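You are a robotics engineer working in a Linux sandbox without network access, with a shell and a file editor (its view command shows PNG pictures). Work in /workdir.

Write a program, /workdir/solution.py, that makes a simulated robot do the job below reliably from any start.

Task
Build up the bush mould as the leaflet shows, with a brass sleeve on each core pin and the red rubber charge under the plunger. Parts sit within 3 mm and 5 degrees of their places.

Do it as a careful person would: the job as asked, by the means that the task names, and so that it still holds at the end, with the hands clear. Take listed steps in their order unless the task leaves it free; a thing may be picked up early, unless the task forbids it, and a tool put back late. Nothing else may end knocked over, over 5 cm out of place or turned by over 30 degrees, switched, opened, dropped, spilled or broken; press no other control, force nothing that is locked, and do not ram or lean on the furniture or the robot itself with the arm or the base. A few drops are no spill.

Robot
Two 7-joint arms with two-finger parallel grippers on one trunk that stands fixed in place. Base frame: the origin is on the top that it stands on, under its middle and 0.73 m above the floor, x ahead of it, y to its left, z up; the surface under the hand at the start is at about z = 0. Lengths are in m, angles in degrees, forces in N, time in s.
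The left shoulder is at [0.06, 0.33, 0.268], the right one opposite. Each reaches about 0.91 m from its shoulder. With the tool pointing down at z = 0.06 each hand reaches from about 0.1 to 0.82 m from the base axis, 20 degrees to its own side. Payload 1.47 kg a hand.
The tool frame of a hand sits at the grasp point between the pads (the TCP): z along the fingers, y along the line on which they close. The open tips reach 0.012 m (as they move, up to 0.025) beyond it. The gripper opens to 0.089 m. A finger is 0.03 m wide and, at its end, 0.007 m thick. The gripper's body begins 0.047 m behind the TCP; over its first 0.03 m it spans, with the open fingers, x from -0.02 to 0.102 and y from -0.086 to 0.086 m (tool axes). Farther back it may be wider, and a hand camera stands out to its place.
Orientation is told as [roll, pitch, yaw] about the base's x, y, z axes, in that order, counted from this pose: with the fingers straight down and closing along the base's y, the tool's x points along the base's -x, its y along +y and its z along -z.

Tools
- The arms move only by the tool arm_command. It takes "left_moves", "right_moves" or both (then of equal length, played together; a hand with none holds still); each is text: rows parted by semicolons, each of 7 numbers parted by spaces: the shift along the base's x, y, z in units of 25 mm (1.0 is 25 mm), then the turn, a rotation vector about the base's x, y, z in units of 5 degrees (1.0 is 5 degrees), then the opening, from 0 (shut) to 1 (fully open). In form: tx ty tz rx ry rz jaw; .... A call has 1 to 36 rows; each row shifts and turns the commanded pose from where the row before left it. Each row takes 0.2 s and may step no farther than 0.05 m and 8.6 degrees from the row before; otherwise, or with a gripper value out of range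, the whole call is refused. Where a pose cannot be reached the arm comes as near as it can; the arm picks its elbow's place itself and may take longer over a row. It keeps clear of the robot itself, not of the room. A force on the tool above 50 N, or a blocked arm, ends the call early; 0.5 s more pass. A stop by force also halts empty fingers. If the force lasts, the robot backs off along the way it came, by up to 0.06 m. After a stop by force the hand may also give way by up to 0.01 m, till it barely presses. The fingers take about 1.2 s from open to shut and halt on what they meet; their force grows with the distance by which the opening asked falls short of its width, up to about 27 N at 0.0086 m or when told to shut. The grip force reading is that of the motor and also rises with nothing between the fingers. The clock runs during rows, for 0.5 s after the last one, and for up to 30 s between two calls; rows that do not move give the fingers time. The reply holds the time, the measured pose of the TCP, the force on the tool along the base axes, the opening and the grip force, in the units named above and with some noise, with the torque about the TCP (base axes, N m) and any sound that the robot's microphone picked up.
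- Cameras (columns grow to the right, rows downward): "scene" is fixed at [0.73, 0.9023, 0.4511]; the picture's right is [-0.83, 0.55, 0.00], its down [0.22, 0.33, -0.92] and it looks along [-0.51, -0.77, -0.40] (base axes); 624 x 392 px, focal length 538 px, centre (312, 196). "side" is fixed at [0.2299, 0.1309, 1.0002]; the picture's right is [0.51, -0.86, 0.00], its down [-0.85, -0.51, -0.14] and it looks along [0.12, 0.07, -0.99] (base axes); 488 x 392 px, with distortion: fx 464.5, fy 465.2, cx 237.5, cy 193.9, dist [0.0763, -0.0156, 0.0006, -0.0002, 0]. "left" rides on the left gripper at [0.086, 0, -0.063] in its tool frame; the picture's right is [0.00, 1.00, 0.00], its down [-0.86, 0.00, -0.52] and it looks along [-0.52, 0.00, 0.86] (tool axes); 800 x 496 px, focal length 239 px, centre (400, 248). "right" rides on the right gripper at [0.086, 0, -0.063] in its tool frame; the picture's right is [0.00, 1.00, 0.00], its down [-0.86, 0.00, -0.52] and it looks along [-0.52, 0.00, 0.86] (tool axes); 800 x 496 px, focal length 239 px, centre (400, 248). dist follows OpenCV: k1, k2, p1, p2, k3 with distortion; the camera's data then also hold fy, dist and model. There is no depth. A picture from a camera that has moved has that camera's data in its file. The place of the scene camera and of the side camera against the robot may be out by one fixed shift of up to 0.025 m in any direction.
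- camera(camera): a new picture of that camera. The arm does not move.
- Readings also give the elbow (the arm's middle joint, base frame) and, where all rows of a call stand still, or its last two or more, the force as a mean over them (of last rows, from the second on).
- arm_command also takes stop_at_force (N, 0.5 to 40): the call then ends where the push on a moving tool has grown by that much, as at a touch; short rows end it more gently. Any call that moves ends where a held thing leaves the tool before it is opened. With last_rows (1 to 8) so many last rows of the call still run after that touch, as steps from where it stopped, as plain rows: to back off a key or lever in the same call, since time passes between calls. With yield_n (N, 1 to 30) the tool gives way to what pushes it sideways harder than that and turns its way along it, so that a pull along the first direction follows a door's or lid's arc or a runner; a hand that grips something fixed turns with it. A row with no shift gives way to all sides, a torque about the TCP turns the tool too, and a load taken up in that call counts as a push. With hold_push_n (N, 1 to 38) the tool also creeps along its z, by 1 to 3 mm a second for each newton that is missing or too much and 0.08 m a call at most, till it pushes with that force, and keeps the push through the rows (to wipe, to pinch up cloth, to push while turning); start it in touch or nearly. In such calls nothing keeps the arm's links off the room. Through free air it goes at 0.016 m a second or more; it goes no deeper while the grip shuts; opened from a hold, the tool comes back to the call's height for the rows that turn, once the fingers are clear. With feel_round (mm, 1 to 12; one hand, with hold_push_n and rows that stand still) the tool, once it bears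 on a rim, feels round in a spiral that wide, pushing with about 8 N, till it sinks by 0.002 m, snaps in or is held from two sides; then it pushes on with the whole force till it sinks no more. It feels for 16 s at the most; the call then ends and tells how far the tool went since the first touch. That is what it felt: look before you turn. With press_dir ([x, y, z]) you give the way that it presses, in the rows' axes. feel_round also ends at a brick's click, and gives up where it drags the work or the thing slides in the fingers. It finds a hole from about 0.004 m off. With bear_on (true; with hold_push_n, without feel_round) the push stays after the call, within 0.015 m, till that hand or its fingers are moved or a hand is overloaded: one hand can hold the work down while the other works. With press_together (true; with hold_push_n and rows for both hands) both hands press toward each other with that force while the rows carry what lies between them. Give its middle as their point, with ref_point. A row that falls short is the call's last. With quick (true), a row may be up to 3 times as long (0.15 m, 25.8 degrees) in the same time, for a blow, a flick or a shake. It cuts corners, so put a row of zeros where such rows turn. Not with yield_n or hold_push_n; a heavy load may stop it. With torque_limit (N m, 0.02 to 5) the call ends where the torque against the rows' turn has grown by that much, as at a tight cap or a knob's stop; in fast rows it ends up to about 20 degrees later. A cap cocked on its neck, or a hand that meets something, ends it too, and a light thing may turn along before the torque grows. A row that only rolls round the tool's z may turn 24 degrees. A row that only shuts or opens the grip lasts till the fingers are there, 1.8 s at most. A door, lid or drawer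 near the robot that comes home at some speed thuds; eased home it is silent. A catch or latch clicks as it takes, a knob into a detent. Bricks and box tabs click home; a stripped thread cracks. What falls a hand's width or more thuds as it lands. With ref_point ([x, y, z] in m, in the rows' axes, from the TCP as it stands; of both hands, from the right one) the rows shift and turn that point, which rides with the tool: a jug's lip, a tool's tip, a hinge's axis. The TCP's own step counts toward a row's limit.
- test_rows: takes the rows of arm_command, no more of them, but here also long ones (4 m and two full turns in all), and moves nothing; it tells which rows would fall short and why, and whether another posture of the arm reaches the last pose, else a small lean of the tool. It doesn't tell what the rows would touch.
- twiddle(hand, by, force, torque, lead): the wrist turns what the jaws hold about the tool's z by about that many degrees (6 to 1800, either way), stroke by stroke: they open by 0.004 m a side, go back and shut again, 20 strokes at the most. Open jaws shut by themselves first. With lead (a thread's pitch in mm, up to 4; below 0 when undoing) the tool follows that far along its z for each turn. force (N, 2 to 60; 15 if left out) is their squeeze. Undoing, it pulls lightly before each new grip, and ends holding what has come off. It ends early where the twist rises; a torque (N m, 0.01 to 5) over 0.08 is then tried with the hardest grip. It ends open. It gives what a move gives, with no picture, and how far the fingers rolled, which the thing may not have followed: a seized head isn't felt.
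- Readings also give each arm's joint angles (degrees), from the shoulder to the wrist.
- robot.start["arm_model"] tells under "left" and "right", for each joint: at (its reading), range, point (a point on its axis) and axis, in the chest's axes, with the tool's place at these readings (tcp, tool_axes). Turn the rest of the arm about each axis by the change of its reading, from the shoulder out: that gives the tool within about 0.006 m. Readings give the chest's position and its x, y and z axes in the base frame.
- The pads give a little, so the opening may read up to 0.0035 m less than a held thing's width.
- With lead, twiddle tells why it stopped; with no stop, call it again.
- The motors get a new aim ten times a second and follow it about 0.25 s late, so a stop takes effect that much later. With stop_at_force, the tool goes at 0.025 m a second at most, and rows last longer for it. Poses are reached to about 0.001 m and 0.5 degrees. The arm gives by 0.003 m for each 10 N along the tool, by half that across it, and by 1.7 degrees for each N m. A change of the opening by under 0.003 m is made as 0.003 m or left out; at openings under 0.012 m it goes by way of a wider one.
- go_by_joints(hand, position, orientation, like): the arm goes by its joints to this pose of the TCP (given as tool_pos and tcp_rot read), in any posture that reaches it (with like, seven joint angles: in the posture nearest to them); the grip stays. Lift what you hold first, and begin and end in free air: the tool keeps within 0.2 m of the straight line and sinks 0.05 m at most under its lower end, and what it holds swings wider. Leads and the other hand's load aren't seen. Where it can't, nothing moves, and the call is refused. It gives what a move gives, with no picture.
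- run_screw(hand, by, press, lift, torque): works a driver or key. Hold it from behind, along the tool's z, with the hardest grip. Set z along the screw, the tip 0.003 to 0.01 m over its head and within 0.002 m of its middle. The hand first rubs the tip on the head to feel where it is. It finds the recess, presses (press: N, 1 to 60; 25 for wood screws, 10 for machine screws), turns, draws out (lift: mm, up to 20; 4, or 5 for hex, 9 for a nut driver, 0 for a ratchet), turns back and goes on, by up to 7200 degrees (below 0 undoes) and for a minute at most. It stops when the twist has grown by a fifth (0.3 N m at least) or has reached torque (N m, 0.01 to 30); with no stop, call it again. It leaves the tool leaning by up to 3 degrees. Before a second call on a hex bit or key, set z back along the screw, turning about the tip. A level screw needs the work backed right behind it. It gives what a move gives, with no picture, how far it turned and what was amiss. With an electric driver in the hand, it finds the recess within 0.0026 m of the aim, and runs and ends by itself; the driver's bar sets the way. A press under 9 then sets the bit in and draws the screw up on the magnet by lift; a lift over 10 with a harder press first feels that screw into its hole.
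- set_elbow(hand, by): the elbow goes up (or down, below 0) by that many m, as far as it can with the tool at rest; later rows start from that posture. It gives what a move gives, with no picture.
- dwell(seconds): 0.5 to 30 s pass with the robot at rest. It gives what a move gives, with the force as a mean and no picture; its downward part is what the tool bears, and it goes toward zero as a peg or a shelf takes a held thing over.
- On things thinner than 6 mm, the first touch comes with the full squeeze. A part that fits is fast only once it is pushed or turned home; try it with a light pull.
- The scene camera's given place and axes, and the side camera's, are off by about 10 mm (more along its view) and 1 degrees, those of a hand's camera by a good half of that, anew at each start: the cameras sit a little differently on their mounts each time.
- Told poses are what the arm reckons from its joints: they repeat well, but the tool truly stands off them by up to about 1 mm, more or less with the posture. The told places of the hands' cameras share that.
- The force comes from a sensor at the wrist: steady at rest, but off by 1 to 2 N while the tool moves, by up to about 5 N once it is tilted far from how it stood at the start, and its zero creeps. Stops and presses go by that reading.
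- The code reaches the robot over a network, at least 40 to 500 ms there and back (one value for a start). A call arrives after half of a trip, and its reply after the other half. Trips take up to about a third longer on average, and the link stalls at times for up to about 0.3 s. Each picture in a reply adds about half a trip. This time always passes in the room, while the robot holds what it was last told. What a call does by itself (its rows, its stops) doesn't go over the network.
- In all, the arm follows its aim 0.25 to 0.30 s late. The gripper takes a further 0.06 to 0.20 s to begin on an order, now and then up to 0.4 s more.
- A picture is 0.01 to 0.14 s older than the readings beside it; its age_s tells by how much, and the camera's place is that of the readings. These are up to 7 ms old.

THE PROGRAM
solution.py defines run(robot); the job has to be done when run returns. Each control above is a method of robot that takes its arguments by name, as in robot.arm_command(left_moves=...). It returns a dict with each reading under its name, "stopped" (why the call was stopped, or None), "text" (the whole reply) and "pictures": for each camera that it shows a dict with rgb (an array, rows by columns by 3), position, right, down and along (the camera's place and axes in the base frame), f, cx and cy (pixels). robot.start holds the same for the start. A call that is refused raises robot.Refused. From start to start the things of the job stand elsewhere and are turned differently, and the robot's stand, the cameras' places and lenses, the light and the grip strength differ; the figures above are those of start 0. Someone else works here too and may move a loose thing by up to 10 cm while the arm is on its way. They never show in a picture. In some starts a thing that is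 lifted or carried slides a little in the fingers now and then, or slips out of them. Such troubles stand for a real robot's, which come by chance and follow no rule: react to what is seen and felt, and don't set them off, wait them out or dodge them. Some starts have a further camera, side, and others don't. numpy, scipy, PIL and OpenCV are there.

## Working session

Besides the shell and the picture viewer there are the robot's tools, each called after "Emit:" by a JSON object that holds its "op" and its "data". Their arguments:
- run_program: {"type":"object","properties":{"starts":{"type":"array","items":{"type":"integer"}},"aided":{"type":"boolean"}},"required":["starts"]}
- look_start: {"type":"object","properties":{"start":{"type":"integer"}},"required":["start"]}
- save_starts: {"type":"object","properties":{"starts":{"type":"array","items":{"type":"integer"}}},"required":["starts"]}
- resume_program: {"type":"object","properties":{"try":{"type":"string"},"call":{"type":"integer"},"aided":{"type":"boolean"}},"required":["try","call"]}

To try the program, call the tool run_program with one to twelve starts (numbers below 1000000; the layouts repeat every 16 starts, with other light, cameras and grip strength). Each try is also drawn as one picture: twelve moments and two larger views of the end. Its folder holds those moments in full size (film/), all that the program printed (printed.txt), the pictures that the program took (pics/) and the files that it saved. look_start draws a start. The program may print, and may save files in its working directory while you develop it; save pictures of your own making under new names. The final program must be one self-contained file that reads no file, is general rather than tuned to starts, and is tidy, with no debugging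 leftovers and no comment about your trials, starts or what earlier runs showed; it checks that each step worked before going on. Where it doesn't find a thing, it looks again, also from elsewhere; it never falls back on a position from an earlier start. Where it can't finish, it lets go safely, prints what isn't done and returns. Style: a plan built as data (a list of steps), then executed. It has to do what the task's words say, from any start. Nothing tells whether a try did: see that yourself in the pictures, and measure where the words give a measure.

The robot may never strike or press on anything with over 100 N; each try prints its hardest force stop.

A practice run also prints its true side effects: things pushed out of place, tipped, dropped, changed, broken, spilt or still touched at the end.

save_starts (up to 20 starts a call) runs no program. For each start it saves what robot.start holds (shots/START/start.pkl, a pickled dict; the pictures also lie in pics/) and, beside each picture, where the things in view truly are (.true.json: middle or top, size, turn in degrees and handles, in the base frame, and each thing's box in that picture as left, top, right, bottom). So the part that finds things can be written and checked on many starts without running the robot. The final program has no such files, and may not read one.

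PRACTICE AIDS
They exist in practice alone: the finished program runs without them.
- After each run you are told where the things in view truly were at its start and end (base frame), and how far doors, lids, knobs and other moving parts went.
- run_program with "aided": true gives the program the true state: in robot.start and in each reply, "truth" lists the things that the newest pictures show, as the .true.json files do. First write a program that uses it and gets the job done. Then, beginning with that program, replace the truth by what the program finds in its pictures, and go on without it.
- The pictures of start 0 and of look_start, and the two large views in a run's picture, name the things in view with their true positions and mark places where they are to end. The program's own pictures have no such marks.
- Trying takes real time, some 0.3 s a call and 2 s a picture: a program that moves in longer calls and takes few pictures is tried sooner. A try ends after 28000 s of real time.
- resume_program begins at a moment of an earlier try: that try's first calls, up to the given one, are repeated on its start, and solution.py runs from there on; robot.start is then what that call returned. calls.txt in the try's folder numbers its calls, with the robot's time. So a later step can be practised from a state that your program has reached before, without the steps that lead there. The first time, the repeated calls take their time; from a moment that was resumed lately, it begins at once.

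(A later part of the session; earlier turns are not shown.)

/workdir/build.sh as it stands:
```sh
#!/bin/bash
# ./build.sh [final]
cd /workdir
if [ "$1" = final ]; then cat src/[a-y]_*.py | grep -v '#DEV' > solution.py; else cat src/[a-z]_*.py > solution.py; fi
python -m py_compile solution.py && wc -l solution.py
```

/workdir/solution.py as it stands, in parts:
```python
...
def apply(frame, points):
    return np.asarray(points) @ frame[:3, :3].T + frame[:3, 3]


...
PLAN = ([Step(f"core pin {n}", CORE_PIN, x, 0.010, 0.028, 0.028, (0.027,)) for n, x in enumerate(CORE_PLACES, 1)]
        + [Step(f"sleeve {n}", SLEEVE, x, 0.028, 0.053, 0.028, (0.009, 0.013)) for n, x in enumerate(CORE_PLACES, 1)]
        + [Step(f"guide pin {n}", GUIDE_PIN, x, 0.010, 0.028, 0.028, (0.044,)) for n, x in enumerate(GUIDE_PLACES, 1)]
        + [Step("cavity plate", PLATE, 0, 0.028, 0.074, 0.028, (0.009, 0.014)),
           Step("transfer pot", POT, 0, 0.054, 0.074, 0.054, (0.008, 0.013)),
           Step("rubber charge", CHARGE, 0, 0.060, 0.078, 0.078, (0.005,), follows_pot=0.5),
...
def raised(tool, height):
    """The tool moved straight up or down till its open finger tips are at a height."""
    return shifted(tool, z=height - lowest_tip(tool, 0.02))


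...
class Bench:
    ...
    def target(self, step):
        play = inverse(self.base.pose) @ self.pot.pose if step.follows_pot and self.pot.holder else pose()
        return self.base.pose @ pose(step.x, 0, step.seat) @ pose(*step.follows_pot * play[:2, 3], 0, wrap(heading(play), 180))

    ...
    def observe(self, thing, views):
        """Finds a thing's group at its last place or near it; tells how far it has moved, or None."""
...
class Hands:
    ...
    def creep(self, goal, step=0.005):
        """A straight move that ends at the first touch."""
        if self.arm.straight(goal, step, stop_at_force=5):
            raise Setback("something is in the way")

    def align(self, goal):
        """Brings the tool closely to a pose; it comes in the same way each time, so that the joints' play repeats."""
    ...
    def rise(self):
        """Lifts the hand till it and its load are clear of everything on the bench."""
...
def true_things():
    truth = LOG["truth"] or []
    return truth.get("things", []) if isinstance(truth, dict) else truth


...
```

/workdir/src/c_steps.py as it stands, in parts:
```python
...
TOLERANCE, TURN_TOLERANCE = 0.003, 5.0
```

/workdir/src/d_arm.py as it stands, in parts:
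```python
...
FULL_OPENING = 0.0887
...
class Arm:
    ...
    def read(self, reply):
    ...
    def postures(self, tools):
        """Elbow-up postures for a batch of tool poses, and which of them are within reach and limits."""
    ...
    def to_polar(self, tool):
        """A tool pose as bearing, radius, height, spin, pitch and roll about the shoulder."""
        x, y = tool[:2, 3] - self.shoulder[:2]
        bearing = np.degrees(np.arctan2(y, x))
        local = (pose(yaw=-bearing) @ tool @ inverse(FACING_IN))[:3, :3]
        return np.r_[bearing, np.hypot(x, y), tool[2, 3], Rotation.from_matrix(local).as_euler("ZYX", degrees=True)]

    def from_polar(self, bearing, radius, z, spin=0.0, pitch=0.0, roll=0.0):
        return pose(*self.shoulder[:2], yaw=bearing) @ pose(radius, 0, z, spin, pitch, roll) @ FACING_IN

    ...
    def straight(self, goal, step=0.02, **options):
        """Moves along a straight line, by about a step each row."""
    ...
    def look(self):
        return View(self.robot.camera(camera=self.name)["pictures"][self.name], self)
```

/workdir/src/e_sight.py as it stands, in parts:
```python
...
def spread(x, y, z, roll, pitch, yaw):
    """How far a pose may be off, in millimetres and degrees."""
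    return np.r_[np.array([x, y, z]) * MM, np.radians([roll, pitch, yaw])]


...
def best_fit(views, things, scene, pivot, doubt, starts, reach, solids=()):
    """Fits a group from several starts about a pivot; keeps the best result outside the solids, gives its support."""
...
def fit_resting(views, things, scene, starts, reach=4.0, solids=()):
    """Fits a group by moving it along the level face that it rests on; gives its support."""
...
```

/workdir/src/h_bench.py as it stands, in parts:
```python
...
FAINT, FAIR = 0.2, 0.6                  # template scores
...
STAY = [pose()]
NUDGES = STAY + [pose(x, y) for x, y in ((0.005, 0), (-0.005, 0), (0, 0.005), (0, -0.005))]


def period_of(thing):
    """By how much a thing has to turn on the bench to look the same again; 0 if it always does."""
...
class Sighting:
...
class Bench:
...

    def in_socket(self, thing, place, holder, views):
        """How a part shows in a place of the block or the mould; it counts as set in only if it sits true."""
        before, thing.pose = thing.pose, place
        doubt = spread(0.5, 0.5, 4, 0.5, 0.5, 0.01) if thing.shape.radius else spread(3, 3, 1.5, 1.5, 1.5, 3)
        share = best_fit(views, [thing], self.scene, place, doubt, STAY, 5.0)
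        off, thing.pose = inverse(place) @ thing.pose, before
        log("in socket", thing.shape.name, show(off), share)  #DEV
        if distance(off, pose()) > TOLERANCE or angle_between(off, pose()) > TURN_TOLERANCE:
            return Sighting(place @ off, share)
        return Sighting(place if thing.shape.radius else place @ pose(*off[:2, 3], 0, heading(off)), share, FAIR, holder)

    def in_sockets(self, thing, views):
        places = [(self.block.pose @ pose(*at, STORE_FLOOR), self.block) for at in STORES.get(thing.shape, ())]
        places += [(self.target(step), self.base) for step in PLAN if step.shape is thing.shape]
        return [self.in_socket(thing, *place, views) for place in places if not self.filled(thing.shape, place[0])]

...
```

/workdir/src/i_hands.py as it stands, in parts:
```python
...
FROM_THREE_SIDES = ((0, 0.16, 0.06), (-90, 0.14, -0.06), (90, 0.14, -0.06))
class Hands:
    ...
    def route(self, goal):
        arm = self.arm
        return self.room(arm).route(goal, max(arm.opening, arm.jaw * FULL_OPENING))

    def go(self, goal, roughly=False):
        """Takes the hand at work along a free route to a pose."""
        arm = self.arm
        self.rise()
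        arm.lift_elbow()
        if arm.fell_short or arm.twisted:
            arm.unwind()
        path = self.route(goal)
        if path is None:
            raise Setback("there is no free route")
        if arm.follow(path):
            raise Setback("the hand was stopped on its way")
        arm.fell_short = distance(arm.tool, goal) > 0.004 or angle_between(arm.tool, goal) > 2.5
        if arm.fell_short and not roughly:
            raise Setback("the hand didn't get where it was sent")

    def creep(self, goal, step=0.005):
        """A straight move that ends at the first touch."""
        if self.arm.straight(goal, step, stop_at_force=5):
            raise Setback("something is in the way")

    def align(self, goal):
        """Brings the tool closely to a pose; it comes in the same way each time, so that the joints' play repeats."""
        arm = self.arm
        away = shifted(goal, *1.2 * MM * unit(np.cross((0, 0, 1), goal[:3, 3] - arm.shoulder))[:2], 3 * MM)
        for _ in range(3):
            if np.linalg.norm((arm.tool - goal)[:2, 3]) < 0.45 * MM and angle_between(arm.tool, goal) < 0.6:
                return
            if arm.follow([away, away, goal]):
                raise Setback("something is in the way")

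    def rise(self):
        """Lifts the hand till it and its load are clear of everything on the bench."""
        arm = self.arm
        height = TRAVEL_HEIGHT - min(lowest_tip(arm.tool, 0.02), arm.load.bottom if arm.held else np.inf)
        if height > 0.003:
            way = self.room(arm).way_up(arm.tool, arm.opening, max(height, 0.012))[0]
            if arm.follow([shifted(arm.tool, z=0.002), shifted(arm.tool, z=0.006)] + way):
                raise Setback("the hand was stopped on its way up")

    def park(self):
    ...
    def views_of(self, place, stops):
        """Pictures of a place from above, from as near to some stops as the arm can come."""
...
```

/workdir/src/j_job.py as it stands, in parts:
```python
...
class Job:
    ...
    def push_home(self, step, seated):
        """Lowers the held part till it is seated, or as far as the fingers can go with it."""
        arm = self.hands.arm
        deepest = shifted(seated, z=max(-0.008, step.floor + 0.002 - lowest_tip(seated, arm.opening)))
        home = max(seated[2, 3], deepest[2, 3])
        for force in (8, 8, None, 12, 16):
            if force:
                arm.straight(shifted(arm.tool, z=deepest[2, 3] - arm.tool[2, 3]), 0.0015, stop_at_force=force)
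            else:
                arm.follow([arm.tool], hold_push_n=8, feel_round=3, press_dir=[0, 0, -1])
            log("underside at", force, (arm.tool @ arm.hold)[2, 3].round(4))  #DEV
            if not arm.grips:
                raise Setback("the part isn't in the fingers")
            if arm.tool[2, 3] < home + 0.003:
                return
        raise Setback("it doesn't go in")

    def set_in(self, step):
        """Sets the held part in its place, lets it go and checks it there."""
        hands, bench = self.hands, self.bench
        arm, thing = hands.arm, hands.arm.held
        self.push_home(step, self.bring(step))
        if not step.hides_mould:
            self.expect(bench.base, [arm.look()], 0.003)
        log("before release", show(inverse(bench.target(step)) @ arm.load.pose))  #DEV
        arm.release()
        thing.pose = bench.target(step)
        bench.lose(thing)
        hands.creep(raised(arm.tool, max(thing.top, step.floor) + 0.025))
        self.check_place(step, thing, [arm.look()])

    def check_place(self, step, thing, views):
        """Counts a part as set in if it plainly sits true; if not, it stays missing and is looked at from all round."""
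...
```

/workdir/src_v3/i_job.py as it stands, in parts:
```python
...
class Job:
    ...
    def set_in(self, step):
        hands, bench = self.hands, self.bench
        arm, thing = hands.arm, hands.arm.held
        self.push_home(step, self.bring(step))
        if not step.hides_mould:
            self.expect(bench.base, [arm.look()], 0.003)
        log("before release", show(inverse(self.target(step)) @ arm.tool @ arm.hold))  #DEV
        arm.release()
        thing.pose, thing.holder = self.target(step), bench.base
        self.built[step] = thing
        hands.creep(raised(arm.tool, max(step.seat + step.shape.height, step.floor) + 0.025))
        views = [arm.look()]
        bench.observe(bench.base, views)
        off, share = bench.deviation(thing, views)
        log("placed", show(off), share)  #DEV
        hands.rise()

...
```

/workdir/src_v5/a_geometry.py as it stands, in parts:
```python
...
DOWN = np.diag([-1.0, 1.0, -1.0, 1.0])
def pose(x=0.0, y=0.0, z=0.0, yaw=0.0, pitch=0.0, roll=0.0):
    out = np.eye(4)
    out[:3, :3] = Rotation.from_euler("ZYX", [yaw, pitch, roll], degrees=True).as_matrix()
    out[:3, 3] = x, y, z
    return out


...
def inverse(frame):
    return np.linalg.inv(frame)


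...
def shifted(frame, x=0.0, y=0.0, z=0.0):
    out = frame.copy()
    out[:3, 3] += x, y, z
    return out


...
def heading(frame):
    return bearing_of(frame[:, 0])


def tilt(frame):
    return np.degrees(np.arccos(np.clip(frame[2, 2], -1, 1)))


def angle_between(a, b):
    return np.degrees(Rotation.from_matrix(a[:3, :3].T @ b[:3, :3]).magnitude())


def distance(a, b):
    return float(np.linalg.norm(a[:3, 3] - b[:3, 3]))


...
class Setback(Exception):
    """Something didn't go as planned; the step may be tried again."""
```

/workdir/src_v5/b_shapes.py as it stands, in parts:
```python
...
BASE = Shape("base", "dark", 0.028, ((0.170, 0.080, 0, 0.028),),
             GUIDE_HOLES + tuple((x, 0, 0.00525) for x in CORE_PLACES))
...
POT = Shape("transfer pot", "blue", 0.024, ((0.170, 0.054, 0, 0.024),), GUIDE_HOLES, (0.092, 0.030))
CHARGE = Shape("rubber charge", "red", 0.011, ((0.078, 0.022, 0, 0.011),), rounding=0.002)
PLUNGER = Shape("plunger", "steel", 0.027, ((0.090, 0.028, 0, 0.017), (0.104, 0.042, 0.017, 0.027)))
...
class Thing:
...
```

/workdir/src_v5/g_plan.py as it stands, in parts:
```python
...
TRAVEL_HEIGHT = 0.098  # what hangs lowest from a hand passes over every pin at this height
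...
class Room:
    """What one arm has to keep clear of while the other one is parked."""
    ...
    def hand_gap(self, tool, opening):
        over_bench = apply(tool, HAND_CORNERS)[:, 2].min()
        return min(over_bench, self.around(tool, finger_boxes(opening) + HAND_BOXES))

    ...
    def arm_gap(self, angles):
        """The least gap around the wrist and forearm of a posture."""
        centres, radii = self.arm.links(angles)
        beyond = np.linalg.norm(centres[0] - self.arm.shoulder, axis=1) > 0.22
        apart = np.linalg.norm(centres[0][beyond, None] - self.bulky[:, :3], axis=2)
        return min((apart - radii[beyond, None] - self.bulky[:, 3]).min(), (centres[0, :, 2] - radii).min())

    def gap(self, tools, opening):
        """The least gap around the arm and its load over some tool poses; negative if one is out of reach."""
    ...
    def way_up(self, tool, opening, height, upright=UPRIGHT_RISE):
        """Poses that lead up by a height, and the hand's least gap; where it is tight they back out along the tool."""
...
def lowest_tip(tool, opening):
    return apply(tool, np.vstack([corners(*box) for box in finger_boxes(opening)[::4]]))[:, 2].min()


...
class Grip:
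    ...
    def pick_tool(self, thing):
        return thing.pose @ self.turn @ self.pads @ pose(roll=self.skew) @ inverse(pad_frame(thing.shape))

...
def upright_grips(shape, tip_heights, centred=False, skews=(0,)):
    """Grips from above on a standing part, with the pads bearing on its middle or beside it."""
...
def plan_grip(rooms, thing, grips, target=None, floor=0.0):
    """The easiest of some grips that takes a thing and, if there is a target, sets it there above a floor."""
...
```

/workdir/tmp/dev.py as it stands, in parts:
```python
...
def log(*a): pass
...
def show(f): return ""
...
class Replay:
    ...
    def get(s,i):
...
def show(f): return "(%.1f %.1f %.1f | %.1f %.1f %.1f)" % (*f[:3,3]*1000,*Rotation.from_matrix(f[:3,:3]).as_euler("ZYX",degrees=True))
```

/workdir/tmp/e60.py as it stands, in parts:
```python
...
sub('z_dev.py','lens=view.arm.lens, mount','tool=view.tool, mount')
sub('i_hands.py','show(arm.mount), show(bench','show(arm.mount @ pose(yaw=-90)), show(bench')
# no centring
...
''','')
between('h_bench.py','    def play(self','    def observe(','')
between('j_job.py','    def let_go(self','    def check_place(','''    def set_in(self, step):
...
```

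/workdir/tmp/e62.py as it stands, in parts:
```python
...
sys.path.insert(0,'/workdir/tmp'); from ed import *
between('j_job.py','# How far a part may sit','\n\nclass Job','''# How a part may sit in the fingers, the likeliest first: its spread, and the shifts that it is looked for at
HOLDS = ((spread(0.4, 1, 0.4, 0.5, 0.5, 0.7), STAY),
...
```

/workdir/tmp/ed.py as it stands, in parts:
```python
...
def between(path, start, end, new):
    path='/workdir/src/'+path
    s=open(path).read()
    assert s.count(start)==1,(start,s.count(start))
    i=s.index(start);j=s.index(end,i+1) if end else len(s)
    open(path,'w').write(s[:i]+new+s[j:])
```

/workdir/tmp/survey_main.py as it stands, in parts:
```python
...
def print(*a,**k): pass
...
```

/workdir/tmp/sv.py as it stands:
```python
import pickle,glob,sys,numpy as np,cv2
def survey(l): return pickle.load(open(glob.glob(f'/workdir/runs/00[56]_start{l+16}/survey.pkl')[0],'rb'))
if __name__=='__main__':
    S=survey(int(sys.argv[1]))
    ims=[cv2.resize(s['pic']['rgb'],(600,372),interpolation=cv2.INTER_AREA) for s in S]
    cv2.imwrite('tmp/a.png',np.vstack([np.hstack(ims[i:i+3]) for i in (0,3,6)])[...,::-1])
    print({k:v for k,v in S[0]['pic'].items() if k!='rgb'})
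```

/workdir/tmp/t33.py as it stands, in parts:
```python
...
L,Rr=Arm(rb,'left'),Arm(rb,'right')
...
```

```bash
cd /workdir && sed -n 1,30p tmp/t33.py | cut -c1-260; cat > tmp/t60.py <<'EOF'
exec(open("/workdir/tmp/t33.py").read().rsplit("if __name__",1)[0])
R=Replay('019_start62');v,sc,_=R.get(len(R.meta)-1)
L.tool=shifted(v.tool,z=.03);Rr.tool=Rr.parked;Rr.angles=Rr.postures(Rr.parked)[0][0]
tt=next(t for t in sc if t.shape is CHARGE);print(tt.middle)
room=Room(L,(L,Rr),[t for t in sc if t is not tt]);full=Room(L,(L,Rr),sc)
b=next(t for t in sc if t.shape is BASE)
g=plan_grip([(room,0)],tt,upright_grips(CHARGE,(.005,),skews=(0,6,-6,12,-12,18,-18)))
pick=g.pick_tool(tt)
height = max(TRAVEL_HEIGHT, tt.top + 0.03) - lowest_tip(pick, 0.02)
goal=room.way_up(pick,g.opening,height)[0][-1];print(g.cost,show(pick@DOWN),show(goal@DOWN),L.to_polar(goal),L.to_polar(L.tool),L.postures(goal))
print(full.gap([goal],g.opening),full.gap([L.tool],g.opening),full.hand_gap(goal,g.opening),full.arm_gap(L.postures(goal)[0][0]))
for z in np.arange(0,.2,.02):
    t=shifted(pick,z=z);print(round(z,2),'%.4f %.4f'%(full.hand_gap(t,g.opening),full.arm_gap(L.postures(t)[0][0])),L.postures(t)[1],L.postures(t)[0].round())
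a,e=L.to_polar(L.tool),L.to_polar(goal)
for s in np.linspace(0,1,10):
    t=L.from_polar(*(a+s*(e-a)));p,ok=L.postures(t);print(round(s,2),'%.4f %.4f'%(full.hand_gap(t,g.opening),full.arm_gap(p[0])),ok,p[0].round())
EOF
python tmp/t60.py
```

```text
exec(open("/workdir/tmp/t31.py").read().rsplit("if __name__",1)[0])
import warnings;warnings.simplefilter('ignore')
st=pickle.load(open('/workdir/shots/0/start.pkl','rb'));rb=types.SimpleNamespace(start=st)
L,Rr=Arm(rb,'left'),Arm(rb,'right')
def test(tag,tt,sc):
    rooms=[(Room(a,(L,Rr),sc),c) for a,c in ((L,0),(Rr,1.2))];t0=time.time()
    g=plan_grip(rooms,tt,lying_grips(tt.shape));k='stand'
    if not g: g=plan_grip(rooms,tt,scooping_grips(tt.shape));k='scoop'
    print(tag,tt.shape.name,tt.middle,g and (k,g.arm.name,round(float(g.cost),2),round(float(g.opening),3),show(g.pick_tool(tt)@DOWN)),'%.1fs'%(time.time()-t0),flush=True)
    return g
if __name__=='__main__':
  for run,i,n,(x,y),views,sc,old,tt in cases():
    if tt is None or tt.upright or not tt.shape.radius: continue
    test(run[9:]+' '+str(i),tt,sc)
  for run,p in (('012_start2',pose(.369,.42,0,113)),('012_start4',pose(.462,.413,0,77))):
    R=Replay(run);sc=R.get(len(R.meta)-1)[1]
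    test(run,Thing(SLEEVE,p@on_side(SLEEVE)),sc)
  # can each standing grip be put down?
  for shape in (SLEEVE,CORE_PIN,GUIDE_PIN):
    print(shape.name,[(int(round(np.degrees(np.arctan2(-g.pads[0,2],-g.pads[2,2])))),int(1000*apply(g.pads@inverse(pad_frame(shape)),HAND_CORNERS)[:,2].min())) for g in lying_grips(shape) if g.margin>.01])
[0.163 0.255 0.005]
4.244889032926677 (166.4 254.3 33.6 | 66.7 -21.0 12.0) (166.4 254.3 129.8 | 66.7 -21.0 12.0) [-35.457   0.13    0.13  -77.793  21.    -12.   ] [-21.319   0.339   0.158  48.719   0.2    -0.2  ] (array([[ 55.155, -50.029,   0.   , 171.526, -10.98 ,  80.294, -51.912]]), array([ True]))
0.006149785928370455 0.03 0.006149785928370455 0.11163114074755781
0.0 0.0051 0.1122 [ True] [[ 52. -28.   0. 179. -15.  51. -47.]]
0.02 0.0062 0.1122 [ True] [[ 53. -34.   0. 178. -14.  58. -48.]]
0.04 0.0061 0.1122 [ True] [[ 54. -40.   0. 177. -12.  65. -50.]]
0.06 0.0064 0.1122 [ True] [[ 54. -44.   0. 175. -12.  71. -51.]]
0.08 0.0062 0.1122 [ True] [[ 55. -48.   0. 173. -11.  76. -51.]]
0.1 0.0062 0.1122 [ True] [[ 55. -50.   0. 171. -11.  81. -52.]]
0.12 0.0065 0.0863 [ True] [[ 56. -52.   0. 168. -11.  86. -53.]]
0.14 0.0062 0.0900 [ True] [[ 56. -54.   0. 166. -11.  90. -53.]]
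0.16 0.0062 0.0923 [ True] [[ 56. -54.   0. 163. -11.  93. -54.]]
0.18 0.0065 0.0846 [ True] [[ 56. -55.   0. 160. -10.  97. -54.]]
0.0 0.0300 0.1052 [ True] [ 21. -20.   0. 149.   0.  51.  48.]
0.11 0.0300 0.0938 [ True] [ 21. -24.   0. 152.   3.  53.  31.]
0.22 0.0300 0.0858 [ True] [ 22. -27.   0. 155.   5.  56.  15.]
0.33 0.0300 0.0849 [ True] [ 23. -29.   0. 156.   5.  59.   0.]
0.44 0.0300 0.0935 [ True] [ 25. -31.   0. 158.   4.  63. -12.]
0.56 0.0300 0.0857 [ True] [ 28. -33.   0. 159.   2.  67. -23.]
0.67 0.0300 0.0961 [ True] [ 32. -35.   0. 162.  -1.  70. -33.]
0.78 0.0300 0.0847 [ True] [ 38. -39.   0. 164.  -5.  73. -41.]
0.89 0.0300 0.0875 [ True] [ 45. -44.   0. 168.  -8.  76. -47.]
1.0 0.0061 0.1116 [ True] [ 55. -50.   0. 172. -11.  80. -52.]
```

```bash
cd /workdir && cat >> tmp/t60.py <<'EOF'
print('radial')
for r in (0.3,0.25,0.2,0.18,0.16,0.15,0.14,0.13):
    t=L.from_polar(e[0],r,*e[2:]);p,ok=L.postures(t);print(r,'%.4f %.4f'%(full.hand_gap(t,g.opening),full.arm_gap(p[0])),ok,p[0].round())
print(full.route(goal,g.opening) is not None, full.route(goal,0.0628) is not None, full.gap([goal],0.0628))
EOF
python tmp/t60.py | tail -10
```

```text
radial
0.3 0.0300 0.1122 [ True] [ 46.  -9.   0. 143. -16.  66. -57.]
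0.25 0.0300 0.0939 [ True] [ 47. -19.   0. 152. -15.  67. -56.]
0.2 0.0300 0.0969 [ True] [ 50. -30.   0. 161. -14.  70. -54.]
0.18 0.0300 0.0851 [ True] [ 51. -35.   0. 164. -13.  72. -54.]
0.16 0.0300 0.0879 [ True] [ 52. -41.   0. 167. -12.  75. -53.]
0.15 0.0254 0.0859 [ True] [ 53. -44.   0. 169. -12.  77. -53.]
0.14 0.0155 0.0841 [ True] [ 54. -47.   0. 170. -11.  78. -52.]
0.13 0.0057 0.1112 [ True] [ 55. -50.   0. 172. -11.  80. -52.]
True False -0.003496034944361154
```

```bash
cd /workdir && cat > tmp/t61.py <<'EOF'
import sys,re; sys.path.insert(0,'/workdir/tmp')
from dev import *
for run in sys.argv[1:]:
    R=Replay(run);L=open(R.dir+'/log.txt').read().splitlines()
    for shape,seat in ((CHARGE,.060),(PLUNGER,.071)):
        ks=[k for k,l in enumerate(L) if l.startswith('in socket '+shape.name)]
        if not ks: continue
        i=int([l for l in L[:ks[0]] if l.startswith('    view')][-1].split()[1])
        v,sc,held=R.get(i)
        base=next(t for t in sc if t.shape is BASE);pot=next(t for t in sc if t.shape is POT)
        t=Thing(shape,base.pose@pose(z=seat),base);sc=[o for o in sc if o.shape is not shape]+[t]
        fit_resting([v],[base]+[o for o in sc if o.holder is base],sc,[pose()])
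        place=base.pose@pose(z=seat);out=[]
        for starts in ([pose()],[pose(z=.0035,pitch=p) for p in(-4.5,4.5)]):
            t.pose=place
            s=best_fit([v],[t],sc,place,spread(3,3,1.5,1.5,1.5,3),starts,5.0);out.append('%.2f %s'%(s,show(inverse(place)@t.pose)))
        print(run[4:],shape.name[-7:],*out)
EOF
python tmp/t61.py 019_start48 019_start49 019_start51 019_start55 019_start57 014_start33 014_start35 014_start40 014_start41 014_start42 014_start44 014_start46 014_start47
```

```text
start48  charge 0.89 (-0.5 0.2 -1.0 | 0.3 0.2 -0.2) 0.76 (-0.2 0.5 2.5 | 0.4 -5.4 -0.2)
start48 plunger 0.90 (-0.0 0.0 -0.5 | 0.1 0.0 0.0) 0.73 (-1.9 -0.2 2.7 | 0.2 4.1 -0.1)
start49  charge 0.59 (0.9 -0.4 -1.2 | 0.7 -0.0 -0.0) 0.73 (2.8 -0.0 2.2 | 0.1 4.4 0.0)
start49 plunger 0.91 (0.2 -0.6 0.4 | -0.2 0.1 0.2) 0.75 (-1.7 -0.1 3.5 | -0.8 4.2 0.1)
start51  charge 0.85 (-2.8 -0.2 -1.8 | 0.2 -1.3 0.0) 0.74 (-0.3 -0.5 2.7 | 0.0 -5.2 0.2)
start51 plunger 0.90 (1.1 -0.1 -0.4 | -0.2 0.1 -0.2) 0.70 (2.0 -0.5 2.9 | -0.6 -4.6 0.2)
start55  charge 0.52 (-1.0 -0.8 -1.6 | 1.3 -0.2 -0.1) 0.74 (0.8 -0.3 2.3 | 1.0 5.6 -0.1)
start55 plunger 0.65 (-0.6 -1.1 -0.1 | 0.7 0.3 0.3) 0.91 (-1.1 -1.0 2.7 | -0.1 4.6 -0.2)
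start57  charge 0.87 (-0.1 -1.0 -0.5 | 1.2 0.0 0.1) 0.75 (-0.6 -1.2 2.4 | 1.1 -5.4 0.1)
start57 plunger 0.79 (1.1 -0.5 -0.4 | 0.1 -0.9 -0.1) 0.76 (1.8 -0.7 2.8 | -0.6 -5.5 0.1)
start33  charge 0.90 (-0.9 -0.1 -0.4 | 0.3 -0.4 0.1) 0.82 (-2.2 -0.0 0.9 | 0.4 -3.6 -0.0)
start33 plunger 0.91 (0.3 -0.1 0.5 | 0.4 -0.0 0.1) 0.71 (1.1 -0.5 2.8 | 0.9 3.8 0.0)
start35  charge 0.67 (0.6 -1.6 -0.7 | 0.4 0.0 0.0) 0.85 (2.1 -1.8 1.6 | 0.8 4.3 -0.1)
start35 plunger 0.59 (-0.7 -0.3 0.4 | 0.7 -0.1 -0.3) 0.66 (0.2 -1.9 3.8 | 0.5 -4.7 -0.2)
start40  charge 0.59 (1.4 1.0 -1.3 | -1.0 0.2 -0.2) 0.77 (0.4 1.3 2.5 | -0.6 -5.0 -0.2)
start40 plunger 0.93 (1.3 0.3 -0.3 | -0.0 0.1 -0.0) 0.79 (-0.4 0.6 2.6 | -0.5 3.7 -0.1)
start41  charge 0.91 (-0.9 -0.2 -0.7 | 0.5 0.0 -0.1) 0.84 (4.5 -0.1 0.5 | 0.3 3.3 -0.0)
start41 plunger 0.93 (0.2 -0.1 -0.2 | 0.0 -0.2 -0.1) 0.74 (0.1 0.2 2.8 | 0.7 -5.2 -0.4)
start42  charge 0.88 (-2.4 0.0 -1.4 | 0.7 -1.3 -0.0) 0.78 (-0.3 0.1 2.3 | 1.0 -4.7 -0.2)
start42 plunger 0.77 (1.0 -0.3 -0.2 | -0.3 -0.5 -0.1) 0.73 (0.2 0.3 2.4 | -0.9 3.3 0.2)
start44  charge 0.92 (0.3 -1.2 -1.1 | 0.5 -0.1 0.0) 0.78 (-0.4 -1.6 2.2 | 1.2 5.0 0.2)
start44 plunger 0.90 (0.8 1.7 -0.6 | -0.1 -0.1 -0.0) 0.68 (-0.7 0.9 2.4 | -1.1 -3.9 -0.4)
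start46  charge 0.89 (-0.1 -1.0 -0.0 | 0.5 0.4 0.0) 0.78 (-0.1 -0.8 2.5 | 0.0 4.7 -0.0)
start46 plunger 0.92 (1.6 -0.5 -0.4 | 0.6 0.1 0.0) 0.79 (0.3 0.2 2.8 | -0.2 3.9 0.2)
start47  charge 0.59 (2.0 2.5 -2.0 | -0.7 0.0 -0.0) 0.74 (-0.8 2.3 2.3 | -1.0 -5.8 0.1)
start47 plunger 0.78 (1.6 0.4 0.5 | 0.9 0.1 0.1) 0.71 (2.0 0.3 2.6 | 0.7 -3.6 0.2)
```

```bash
cd /workdir && cat > tmp/e63.py <<'EOF'
import sys
sys.path.insert(0,'/workdir/tmp'); from ed import *
between('h_bench.py','    def in_socket(self','    def in_sockets(','''    def in_socket(self, thing, place, holder, views):
        """How a part shows in a place of the block or the mould; it counts as set in only if it sits true."""
        before, rod, fits = thing.pose, bool(thing.shape.radius), []
        for starts in [STAY] if rod or len(views) < 2 else [STAY, COCKED]:
            thing.pose = place
            share = best_fit(views, [thing], self.scene, place, ROD_IN_PLACE if rod else PLATE_IN_PLACE, starts, 5.0)
            fits.append((share, inverse(place) @ thing.pose))
        log("in socket", thing.shape.name, *["%s %.2f" % (show(off), share) for share, off in fits])  #DEV
        thing.pose, (share, off) = before, fits[-1] if fits[-1][0] > fits[0][0] + 0.05 else fits[0]
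        if (distance(off, pose()) > TOLERANCE or angle_between(off, pose()) > TURN_TOLERANCE
                or tilt(off) > TURN_TOLERANCE / 2):
            return Sighting(place @ off, share)
        return Sighting(place if rod else place @ pose(*off[:2, 3], 0, heading(off)), share, FAIR, holder)

''')
sub('h_bench.py','''(0, 0.005), (0, -0.005))]
''','''(0, 0.005), (0, -0.005))]
COCKED = [pose(z=0.0035, pitch=pitch) for pitch in (-4.5, 4.5)]  # with one end on the pot's rim
ROD_IN_PLACE, PLATE_IN_PLACE = spread(0.5, 0.5, 4, 0.5, 0.5, 0.01), spread(3, 3, 1.5, 1.5, 1.5, 3)
''')
sub('j_job.py','''            if arm.tool[2, 3] < home + 0.003:
                return
        raise Setback("it doesn't go in")
''','''            if arm.tool[2, 3] < home + TOLERANCE / 2:
                return
        if arm.tool[2, 3] > home + TOLERANCE:
            raise Setback("it doesn't go in")
''')
sub('j_job.py','''        self.check_place(step, thing, [arm.look()])
''','''        views = [arm.look()]
        if step.follows_pot:
            views += hands.views_of(thing.middle, FROM_THREE_SIDES)
        self.check_place(step, thing, views)
''')
sub('i_hands.py','''        path = self.route(goal)
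        if path is None:
            raise Setback("there is no free route")
        if arm.follow(path):
            raise Setback("the hand was stopped on its way")
''','''        if not arm.held and arm.opening > arm.jaw * FULL_OPENING + 0.005:
            self.follow([arm.tool])
        path = self.route(goal)
        if path is None:
            raise Setback("there is no free route")
        self.follow(path)
''')
sub('i_hands.py','''    def go(self, goal, roughly=False):''','''    def unless(self, stopped):
        if stopped:
            slipped = self.arm.held and not self.arm.grips
            raise Setback("the part has slipped out of the fingers" if slipped else "something is in the way")

    def follow(self, path):
        self.unless(self.arm.follow(path))

    def go(self, goal, roughly=False):''')
sub('i_hands.py','''        if self.arm.straight(goal, step, stop_at_force=5):
            raise Setback("something is in the way")
''','''        self.unless(self.arm.straight(goal, step, stop_at_force=5))
''')
sub('i_hands.py','''            if arm.follow([away, away, goal]):
                raise Setback("something is in the way")
''','''            self.follow([away, away, goal])
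''')
sub('i_hands.py','''            if arm.follow([shifted(arm.tool, z=0.002), shifted(arm.tool, z=0.006)] + way):
                raise Setback("the hand was stopped on its way up")
''','''            self.follow([shifted(arm.tool, z=0.002), shifted(arm.tool, z=0.006)] + way)
''')
sub('i_hands.py','def unless(self, stopped):','def heed(self, stopped):')
sub('i_hands.py','self.unless(','self.heed(',2)
EOF
python tmp/e63.py && python tmp/resume.py 019_start55 "==== done: rubber charge" 1
```

```text
1958 solution.py
try 019_start55 call 312 time 683.9
```

```bash
cd /workdir && cat > tmp/hook_off.py <<'EOF'


def HOOK(job):
    plain = job.bring
    count = [0]
    def bring(step):
        seated = plain(step)
        count[0] += 1
        if count[0] == 1:
            arm = job.hands.arm
            by = OFF * job.bench.base.pose[:3, 0]
            job.hands.align(shifted(arm.tool, *by))
            return shifted(seated, *by)
        return seated
    job.bring = bring
EOF
(cat tmp/hook_off.py; echo "OFF = 0.0016") >> solution.py
```

```text
(no output)
```

Emit:
{"op": "resume_program", "data": {"try": "019_start55", "call": 312, "aided": true}}

```text
start 55: the program ran to its end; ended at 754 s after 30 calls; force stops 0; side effects: none; picture: runs/020_start55/film.png
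truly, at the start (base frame, m): mould base middle [0.509, -0.027, 0.014], turned 99.0 degrees; core pin middle [0.407, -0.043, 0.026], turned 93.0 degrees; core pin middle [0.365, -0.046, 0.026], turned 93.0 degrees; core pin middle [0.323, -0.048, 0.026], turned 93.0 degrees; guide pin middle [0.396, -0.09, 0.036], turned 93.0 degrees; guide pin middle [0.34, -0.093, 0.036], turned 93.0 degrees; brass sleeve middle [0.633, -0.1, 0.013], turned 68.0 degrees; brass sleeve middle [0.328, 0.083, 0.013], turned -50.0 degrees; brass sleeve middle [0.429, 0.116, 0.013], turned 17.0 degrees; cavity plate middle [0.73, 0.029, 0.013], turned -174.0 degrees; transfer pot middle [0.771, -0.065, 0.012], turned 179.0 degrees; rubber charge middle [0.582, 0.237, 0.006], turned -157.0 degrees; mould plunger middle [0.665, 0.13, 0.014], turned 30.0 degrees; pin block middle [0.366, -0.069, 0.009], turned -177.0 degrees; mould leaflet middle [0.64, -0.27, 0.133], turned 178.0 degrees
truly, at the end (base frame, m): mould base middle [0.509, -0.027, 0.014], turned 99.0 degrees; core pin middle [0.514, -0.061, 0.032], turned 129.0 degrees; core pin middle [0.509, -0.027, 0.032], turned 87.0 degrees; core pin middle [0.503, 0.006, 0.032], turned 99.0 degrees; guide pin middle [0.519, -0.095, 0.042], turned 99.0 degrees; guide pin middle [0.498, 0.042, 0.042], turned 143.0 degrees; brass sleeve middle [0.514, -0.061, 0.041], turned 17.0 degrees; brass sleeve middle [0.503, 0.006, 0.041], turned -88.0 degrees; brass sleeve middle [0.509, -0.028, 0.041], turned -34.0 degrees; cavity plate middle [0.509, -0.027, 0.041], turned 99.0 degrees; transfer pot middle [0.509, -0.026, 0.066], turned -81.0 degrees; rubber charge middle [0.509, -0.027, 0.065], turned 100.0 degrees; mould plunger middle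 [0.509, -0.026, 0.084], turned -81.0 degrees
```

```bash
cd /workdir && awk '/at mouth/{f=1} f{print}' runs/020_start55/log.txt | grep -v "^    view" | cut -c1-220
```

```text
at mouth (-0.2 0.1 0.5 | -0.0 0.1 -0.3)
    722.0 l (508.5 -23.5 118.4 | 98.9 -0.2 0.3) F[0.4, 0.0, -1.9] T[-0.01, 0.07, 0.01] w42.0 g23 j[14, 101, -38] 
    725.0 l (509.0 -24.0 108.4 | 98.9 -0.1 0.3) F[0.6, -0.5, -1.0] T[-0.07, 0.03, 0.0] w42.0 g23 j[14, 101, -38] stopped in row 11 (left hand): the force on the tool changed by as much as was asked; the commanded pose no
underside at 8 0.0707
before release (1.5 -0.3 -0.3 | 0.0 0.2 0.3)
    726.9 l (509.0 -24.0 108.4 | 98.9 -0.1 0.3) F[0.2, 0.3, 0.5] T[-0.04, 0.04, 0.01] w51.7 g0 j[14, 101, -38] 
    730.0 l (508.8 -24.4 147.9 | 98.9 -0.1 0.3) F[0.3, 0.0, 0.5] T[0.0, 0.05, 0.0] w51.7 g0 j[14, 99, -38] 
    733.0 l (455.9 -59.8 244.6 | 141.6 -0.3 0.1) F[0.3, 0.1, 0.3] T[-0.01, 0.05, 0.0] w51.7 g0 j[11, 94, 8] 
    737.4 l (568.6 -48.3 225.4 | 51.7 0.3 -0.3) F[0.3, 0.3, 0.4] T[-0.04, 0.07, 0.0] w51.7 g0 j[22, 71, -85] 
    744.3 l (449.8 -4.0 225.0 | -128.4 0.1 0.4) F[0.4, 0.4, 0.6] T[-0.06, 0.08, 0.0] w51.7 g0 j[2, 108, 92] 
seen base 0.84 (508.7 -26.4 0.0 | 98.9 0.0 0.0) moved 0.2
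in socket plunger (0.8 -0.1 -0.2 | 0.0 0.2 -0.1) 0.82 (-1.2 0.3 2.9 | -0.3 2.6 -0.1) 0.73
==== done: plunger
    753.7 l (186.3 601.7 400.1 | -115.1 0.0 0.1) F[0.3, 0.2, 0.7] T[-0.04, 0.05, 0.0] w51.7 g0 j[-34, 116, 30] 
```

```bash
cd /workdir && cat > tmp/t62.py <<'EOF'
import sys,re; sys.path.insert(0,'/workdir/tmp')
from dev import *
for run in sys.argv[1:]:
    R=Replay(run);L=open(R.dir+'/log.txt').read().splitlines()
    ks=[k for k,l in enumerate(L) if l.startswith('==== done: plunger')]
    k=max(j for j in range(ks[0]) if L[j].startswith('at mouth'))
    ii=[int(l.split()[1]) for l in L[:k] if l.startswith('    view')][-3:]
    V=[R.get(i) for i in ii];sc,held=V[-1][1:]
    for v,_,h in V: v.arm.held=held
    base=next(t for t in sc if t.shape is BASE);pot=next(t for t in sc if t.shape is POT);p=pot.pose.copy()
    play=(inverse(base.pose)@p)[:2,3]*1000
    out=[]
    for views in ([V[0][0],V[1][0]],[V[2][0]],[v for v,_,_ in V]):
        pot.pose=p.copy();s=fit_resting(views,[pot],sc,[pose()],3.0)
        out.append('%.2f %s'%(s,((inverse(base.pose)@pot.pose)[:2,3]*1000).round(1)))
    T={t['name']:t for t in R.meta[ii[0]]['truth']}
    tr=(np.array(T['transfer pot']['centre'])-T['mould base']['centre'])@base.pose[:3,:3]*1000 if 'mould base' in T else None
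    print(run[4:],'play',play.round(1),'side',out[0],'last',out[1],'all',out[2],'true',tr is not None and tr[:2].round(1),'baseyaw %.0f'%heading(base.pose),[l.split()[-1] for l in L[k:ks[0]] if l.startswith('underside')])
EOF
python tmp/t62.py 019_start48 019_start49 019_start51 019_start55 019_start57
```

```text
start48 play [ 0.4 -0.1] side 0.89 [ 0.3 -0.1] last 0.87 [0.2 0.2] all 0.88 [ 0.3 -0.1] true [ 0.4 -0.9] baseyaw 66 ['0.0761', '0.076', '0.0703']
start49 play [-0.2 -0.1] side 0.86 [-0.2 -0.3] last 0.72 [-0.2 -0.4] all 0.85 [-0.2 -0.3] true [ 0. -0.] baseyaw 39 ['0.0707']
start51 play [1.1 0.5] side 0.85 [0.9 0.3] last 0.79 [0.9 0.7] all 0.85 [1.  0.3] true [ 0. -0.] baseyaw 39 ['0.0709']
start55 play [ 0.6 -0.5] side 0.89 [ 0.7 -0.8] last 0.83 [ 0.9 -0.9] all 0.88 [ 0.7 -0.8] true [ 1.  -0.2] baseyaw 99 ['0.0733']
start57 play [ 1.9 -0.2] side 0.80 [ 1.9 -0.5] last 0.71 [ 1.6 -0.4] all 0.76 [ 1.9 -0.5] true [ 0.8 -0.6] baseyaw 39 ['0.0708']
```

```bash
cd /workdir && sed -i 's/^OFF = .*/OFF = -0.0012/' solution.py
```

```text
(no output)
```

Emit:
{"op": "resume_program", "data": {"try": "019_start55", "call": 312, "aided": true}}

```text
start 55: the program ran to its end; ended at 776 s after 34 calls; force stops 0; side effects: none; picture: runs/021_start55/film.png
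truly, at the start (base frame, m): mould base middle [0.509, -0.027, 0.014], turned 99.0 degrees; core pin middle [0.407, -0.043, 0.026], turned 93.0 degrees; core pin middle [0.365, -0.046, 0.026], turned 93.0 degrees; core pin middle [0.323, -0.048, 0.026], turned 93.0 degrees; guide pin middle [0.396, -0.09, 0.036], turned 93.0 degrees; guide pin middle [0.34, -0.093, 0.036], turned 93.0 degrees; brass sleeve middle [0.633, -0.1, 0.013], turned 68.0 degrees; brass sleeve middle [0.328, 0.083, 0.013], turned -50.0 degrees; brass sleeve middle [0.429, 0.116, 0.013], turned 17.0 degrees; cavity plate middle [0.73, 0.029, 0.013], turned -174.0 degrees; transfer pot middle [0.771, -0.065, 0.012], turned 179.0 degrees; rubber charge middle [0.582, 0.237, 0.006], turned -157.0 degrees; mould plunger middle [0.665, 0.13, 0.014], turned 30.0 degrees; pin block middle [0.366, -0.069, 0.009], turned -177.0 degrees; mould leaflet middle [0.64, -0.27, 0.133], turned 178.0 degrees
truly, at the end (base frame, m): mould base middle [0.509, -0.027, 0.014], turned 99.0 degrees; guide pin middle [0.519, -0.095, 0.042], turned 105.0 degrees; guide pin middle [0.497, 0.042, 0.042], turned 147.0 degrees; cavity plate middle [0.508, -0.026, 0.041], turned 99.0 degrees; transfer pot middle [0.508, -0.026, 0.066], turned -81.0 degrees; rubber charge middle [0.508, -0.027, 0.065], turned 100.0 degrees; mould plunger middle [0.508, -0.026, 0.084], turned -81.0 degrees
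```

```bash
cd /workdir && d=$(ls -d runs/* | tail -1); awk '/at mouth/{f=1} f{print}' $d/log.txt | grep -v "^    view" | cut -c1-190 | head -60
```

```text
at mouth (0.3 0.2 -0.8 | 0.0 0.0 0.0)
    723.1 l (509.2 -26.6 119.8 | 98.9 0.0 0.0) F[0.2, 0.2, -1.8] T[-0.03, 0.04, 0.01] w42.0 g23 j[14, 100, -38] 
    725.0 l (509.0 -27.5 119.1 | 99.0 0.0 0.0) F[0.5, 0.1, -1.9] T[-0.02, 0.08, 0.0] w42.0 g23 j[14, 100, -38] 
    728.0 l (509.7 -27.6 111.0 | 98.9 0.3 0.0) F[0.2, 0.2, -1.2] T[0.03, 0.04, 0.01] w42.0 g23 j[14, 101, -38] stopped in row 11 (left hand): the force on the tool changed by as much as was 
underside at 8 0.0733
    729.8 l (509.5 -27.3 110.9 | 98.8 0.1 0.0) F[0.3, 0.2, -0.9] T[0.01, 0.06, 0.01] w42.0 g23 j[14, 101, -38] stopped in row 5 (left hand): the force on the tool changed by as much as was a
underside at 8 0.0732
    747.2 l (508.1 -25.1 106.5 | 99.2 -1.5 0.2) F[-2.0, 1.8, 8.3] T[-0.08, 0.01, 0.09] w42.0 g23 j[14, 100, -36] 
underside at None 0.0688
before release (1.7 0.8 -2.2 | 0.3 -1.5 0.2)
    749.5 l (508.0 -25.1 106.8 | 99.1 -1.5 0.1) F[0.1, 0.4, 0.5] T[-0.05, 0.03, 0.0] w51.3 g0 j[14, 100, -36] 
    752.6 l (506.6 -23.9 142.2 | 99.1 -1.9 0.4) F[0.4, 0.3, 0.7] T[-0.05, 0.07, 0.01] w51.3 g0 j[14, 98, -37] 
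    755.6 l (456.3 -60.6 245.0 | 141.5 0.0 -0.2) F[0.2, 0.1, 0.5] T[-0.01, 0.04, 0.0] w51.3 g0 j[12, 94, 9] 
    760.0 l (568.1 -47.2 224.3 | 51.6 -0.1 0.2) F[0.3, 0.1, 0.4] T[-0.02, 0.05, 0.0] w51.3 g0 j[22, 70, -85] 
    766.9 l (449.1 -4.9 224.2 | -128.4 0.1 -0.2) F[0.3, 0.1, 0.9] T[-0.03, 0.05, 0.01] w51.3 g0 j[2, 107, 93] 
seen base 0.77 (507.7 -26.1 -0.0 | 99.2 0.0 0.0) moved 1.4
in socket plunger (0.5 -0.0 -0.3 | -0.2 0.5 -0.1) 0.77 (1.6 0.1 2.7 | -0.0 -3.1 -0.1) 0.66
==== done: plunger
    776.2 l (187.4 602.8 399.5 | -115.0 -0.2 -0.2) F[0.6, 0.6, 0.3] T[-0.09, 0.1, 0.01] w51.3 g0 j[-34, 116, 29] 
```

```bash
cd /workdir && cat > tmp/e64.py <<'EOF'
import sys
sys.path.insert(0,'/workdir/tmp'); from ed import *
sub('j_job.py','feel_round=3,','feel_round=2 if step.follows_pot else 3,')
EOF
python tmp/e64.py; python tmp/resume.py 019_start55 "==== done: plunger" 1; cat >> solution.py <<'EOF'


def HOOK(job):
    thing = next(t for t in job.bench.things if t.shape is PLUNGER)
    thing.pose = job.bench.target(PLAN[-1])
    job.check_place(PLAN[-1], thing, job.hands.views_of(thing.middle, FROM_THREE_SIDES))
EOF
```

```text
1958 solution.py
try 019_start55 call 336 time 736.2
```

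Emit:
{"op": "resume_program", "data": {"try": "019_start55", "call": 336, "aided": true}}

```text
start 55: the program ran to its end; ended at 897 s after 47 calls; force stops 0; side effects: none; picture: runs/022_start55/film.png
truly, at the start (base frame, m): mould base middle [0.509, -0.027, 0.014], turned 99.0 degrees; core pin middle [0.407, -0.043, 0.026], turned 93.0 degrees; core pin middle [0.365, -0.046, 0.026], turned 93.0 degrees; core pin middle [0.323, -0.048, 0.026], turned 93.0 degrees; guide pin middle [0.396, -0.09, 0.036], turned 93.0 degrees; guide pin middle [0.34, -0.093, 0.036], turned 93.0 degrees; brass sleeve middle [0.633, -0.1, 0.013], turned 68.0 degrees; brass sleeve middle [0.328, 0.083, 0.013], turned -50.0 degrees; brass sleeve middle [0.429, 0.116, 0.013], turned 17.0 degrees; cavity plate middle [0.73, 0.029, 0.013], turned -174.0 degrees; transfer pot middle [0.771, -0.065, 0.012], turned 179.0 degrees; rubber charge middle [0.582, 0.237, 0.006], turned -157.0 degrees; mould plunger middle [0.665, 0.13, 0.014], turned 30.0 degrees; pin block middle [0.366, -0.069, 0.009], turned -177.0 degrees; mould leaflet middle [0.64, -0.27, 0.133], turned 178.0 degrees
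truly, at the end (base frame, m): mould base middle [0.509, -0.027, 0.014], turned 99.0 degrees; guide pin middle [0.52, -0.095, 0.042], turned 99.0 degrees; guide pin middle [0.498, 0.041, 0.042], turned 143.0 degrees; cavity plate middle [0.509, -0.027, 0.041], turned 99.0 degrees; transfer pot middle [0.509, -0.026, 0.066], turned -81.0 degrees; rubber charge middle [0.509, -0.027, 0.065], turned 100.0 degrees; mould plunger middle [0.509, -0.026, 0.084], turned 99.0 degrees
```

```bash
cd /workdir && d=$(ls -d runs/* | tail -1); grep -v "^    view" $d/log.txt | grep -vE "^ +[0-9.]+ [lr] " | cut -c1-190 | head -60
```

```text
seen base 0.81 (508.8 -26.7 0.0 | 98.8 0.0 0.0) moved 0.4
in socket plunger (0.5 -0.3 -0.9 | -0.6 1.9 -0.0) 0.64 (-1.9 -0.6 3.1 | -0.2 4.8 0.0) 0.81
   doubt base 0.51 (508.5 -26.4 0.0 | 98.9 0.0 0.0)
   search base [509, -26, 14]u 0.50*0.35
seen base 0.51 (508.5 -26.4 0.0 | 98.9 0.0 0.0) moved 0.5
in socket plunger (-1.2 -0.3 0.1 | -0.6 0.3 -0.1) 0.65 (-2.2 -0.6 3.4 | 0.0 5.0 0.2) 0.80
seek plunger [510, -27, 88]u 0.80*0.60 [509, -26, 92]u 0.58*0.79 [391, -86, 32]u 0.31*0.51
   doubt base 0.51 (508.5 -26.4 0.0 | 98.8 0.0 0.0)
   search base [509, -26, 14]u 0.51*0.36
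seen base 0.51 (508.5 -26.4 0.0 | 98.8 0.0 0.0) moved 0.1
in socket plunger (-1.4 -0.3 0.2 | -0.3 0.5 -0.0) 0.67 (-2.2 -0.3 3.4 | -0.2 5.1 0.1) 0.78
close plunger [508, -25, 92]u 0.59*0.80 [509, -27, 88]u 0.78*0.60 [503, 7, 92]u 0.29*0.60
grip left 0.05027720013683459 (0.0 0.0 22.0 | 0.0 0.0 0.0) 0.042 0.056 0
seen plunger 0.90 (509.7 -27.9 74.4 | 98.7 5.1 0.1) moved 0.3
seen plunger 0.84 (509.6 -27.8 74.4 | 99.0 5.1 0.1) moved 0.4
at pick (0.1 -0.0 0.1 | 0.1 -0.0 -0.2)
seen plunger 0.83 (509.5 -27.6 74.4 | 98.8 5.1 0.1) moved 0.3
hold (0.8, '(0.0 -0.1 -0.1 | 0.2 -0.1 -0.1)') (0.82, '(0.2 -0.1 -0.4 | 0.1 -0.3 -0.1)') (0.82, '(0.2 -0.1 -0.5 | 0.1 -0.4 -0.1)')
   true-est [0.5, 0.5, -0.2] tilt true 5 est 5.0
hold (0.76, '(0.0 -0.1 -0.1 | 0.1 -0.2 -0.0)') (0.77, '(0.1 -0.1 -0.3 | 0.1 -0.3 -0.0)') (0.77, '(0.2 -0.1 -0.3 | 0.1 -0.4 -0.0)')
   true-est [0.3, -0.0, -0.4] tilt true 0 est 0.2
hold (0.71, '(0.0 -0.2 -0.3 | 0.1 0.1 -0.0)') (0.76, '(0.3 -0.1 -0.8 | 0.0 -0.2 -0.0)') (0.77, '(0.3 -0.1 -0.8 | 0.0 -0.2 -0.0)')
   true-est [0.4, -0.2, -0.5] tilt true 0 est 0.2
seen base 0.85 (508.5 -26.6 0.0 | 98.8 0.0 0.0) moved 0.3
hold (0.73, '(-0.1 -0.4 -0.0 | -0.0 0.0 -0.0)') (0.77, '(0.2 -0.1 -0.6 | -0.0 -0.3 -0.1)') (0.77, '(0.2 -0.1 -0.6 | -0.0 -0.4 -0.1)')
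   true-est [-0.2, 0.5, 0.2] tilt true 1 est 0.3
at mouth (0.1 0.4 0.2 | -0.1 0.0 -0.2)
underside at 8 0.0711
before release (-0.1 -0.4 0.1 | -179.9 0.2 0.2)
seen base 0.84 (508.7 -26.9 0.0 | 98.9 0.0 0.0) moved 0.7
in socket plunger (0.4 -0.6 -0.1 | 0.1 -0.4 0.1) 0.73 (-1.5 -1.1 3.8 | 0.5 4.0 0.0) 0.64
==== done: plunger
```

```bash
cd /workdir && python tmp/resume.py 019_start55 "==== done: rubber charge" 0; cat >> solution.py <<'EOF'


def HOOK(job):
    hands, bench = job.hands, job.bench
    arm, step = hands.arm, PLAN[-2]
    thing = next(t for t in bench.things if t.shape is CHARGE)
    def measure():
        arm.jaw = 0.4
        views = hands.views_of(thing.middle, FROM_THREE_SIDES)
        bench.observe(bench.base, views)
        s = bench.in_socket(thing, bench.base.pose @ pose(z=0.06), bench.base, views)
        thing.pose = s.pose
        log("TRUE", [(t["name"], t["centre"], t["yaw"]) for t in true_things() if t["name"] in ("rubber charge", "transfer pot", "mould base")])
    measure()
    for by, force in (((0.003, 0), 3), ((-0.003, 0.002), 3), ((0, -0.002), 6)):
        arm.jaw = 0.0
        tool = raised(thing.pose @ DOWN, thing.top + 0.012)
        hands.go(raised(tool, TRAVEL_HEIGHT))
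        hands.creep(tool)
        hands.align(tool)
        log("touch", arm.straight(shifted(tool, z=-0.016), 0.001, stop_at_force=2))
        move = apply(bench.base.pose, (*by, 0)) - bench.base.pose[:3, 3]
        arm.follow([arm.tool] * 3 + [shifted(arm.tool, *move * share) for share in (0.25, 0.5, 0.75, 1)], hold_push_n=force)
        hands.rise()
        measure()
EOF
```

```text
1958 solution.py
try 019_start55 call 312 time 683.9
```

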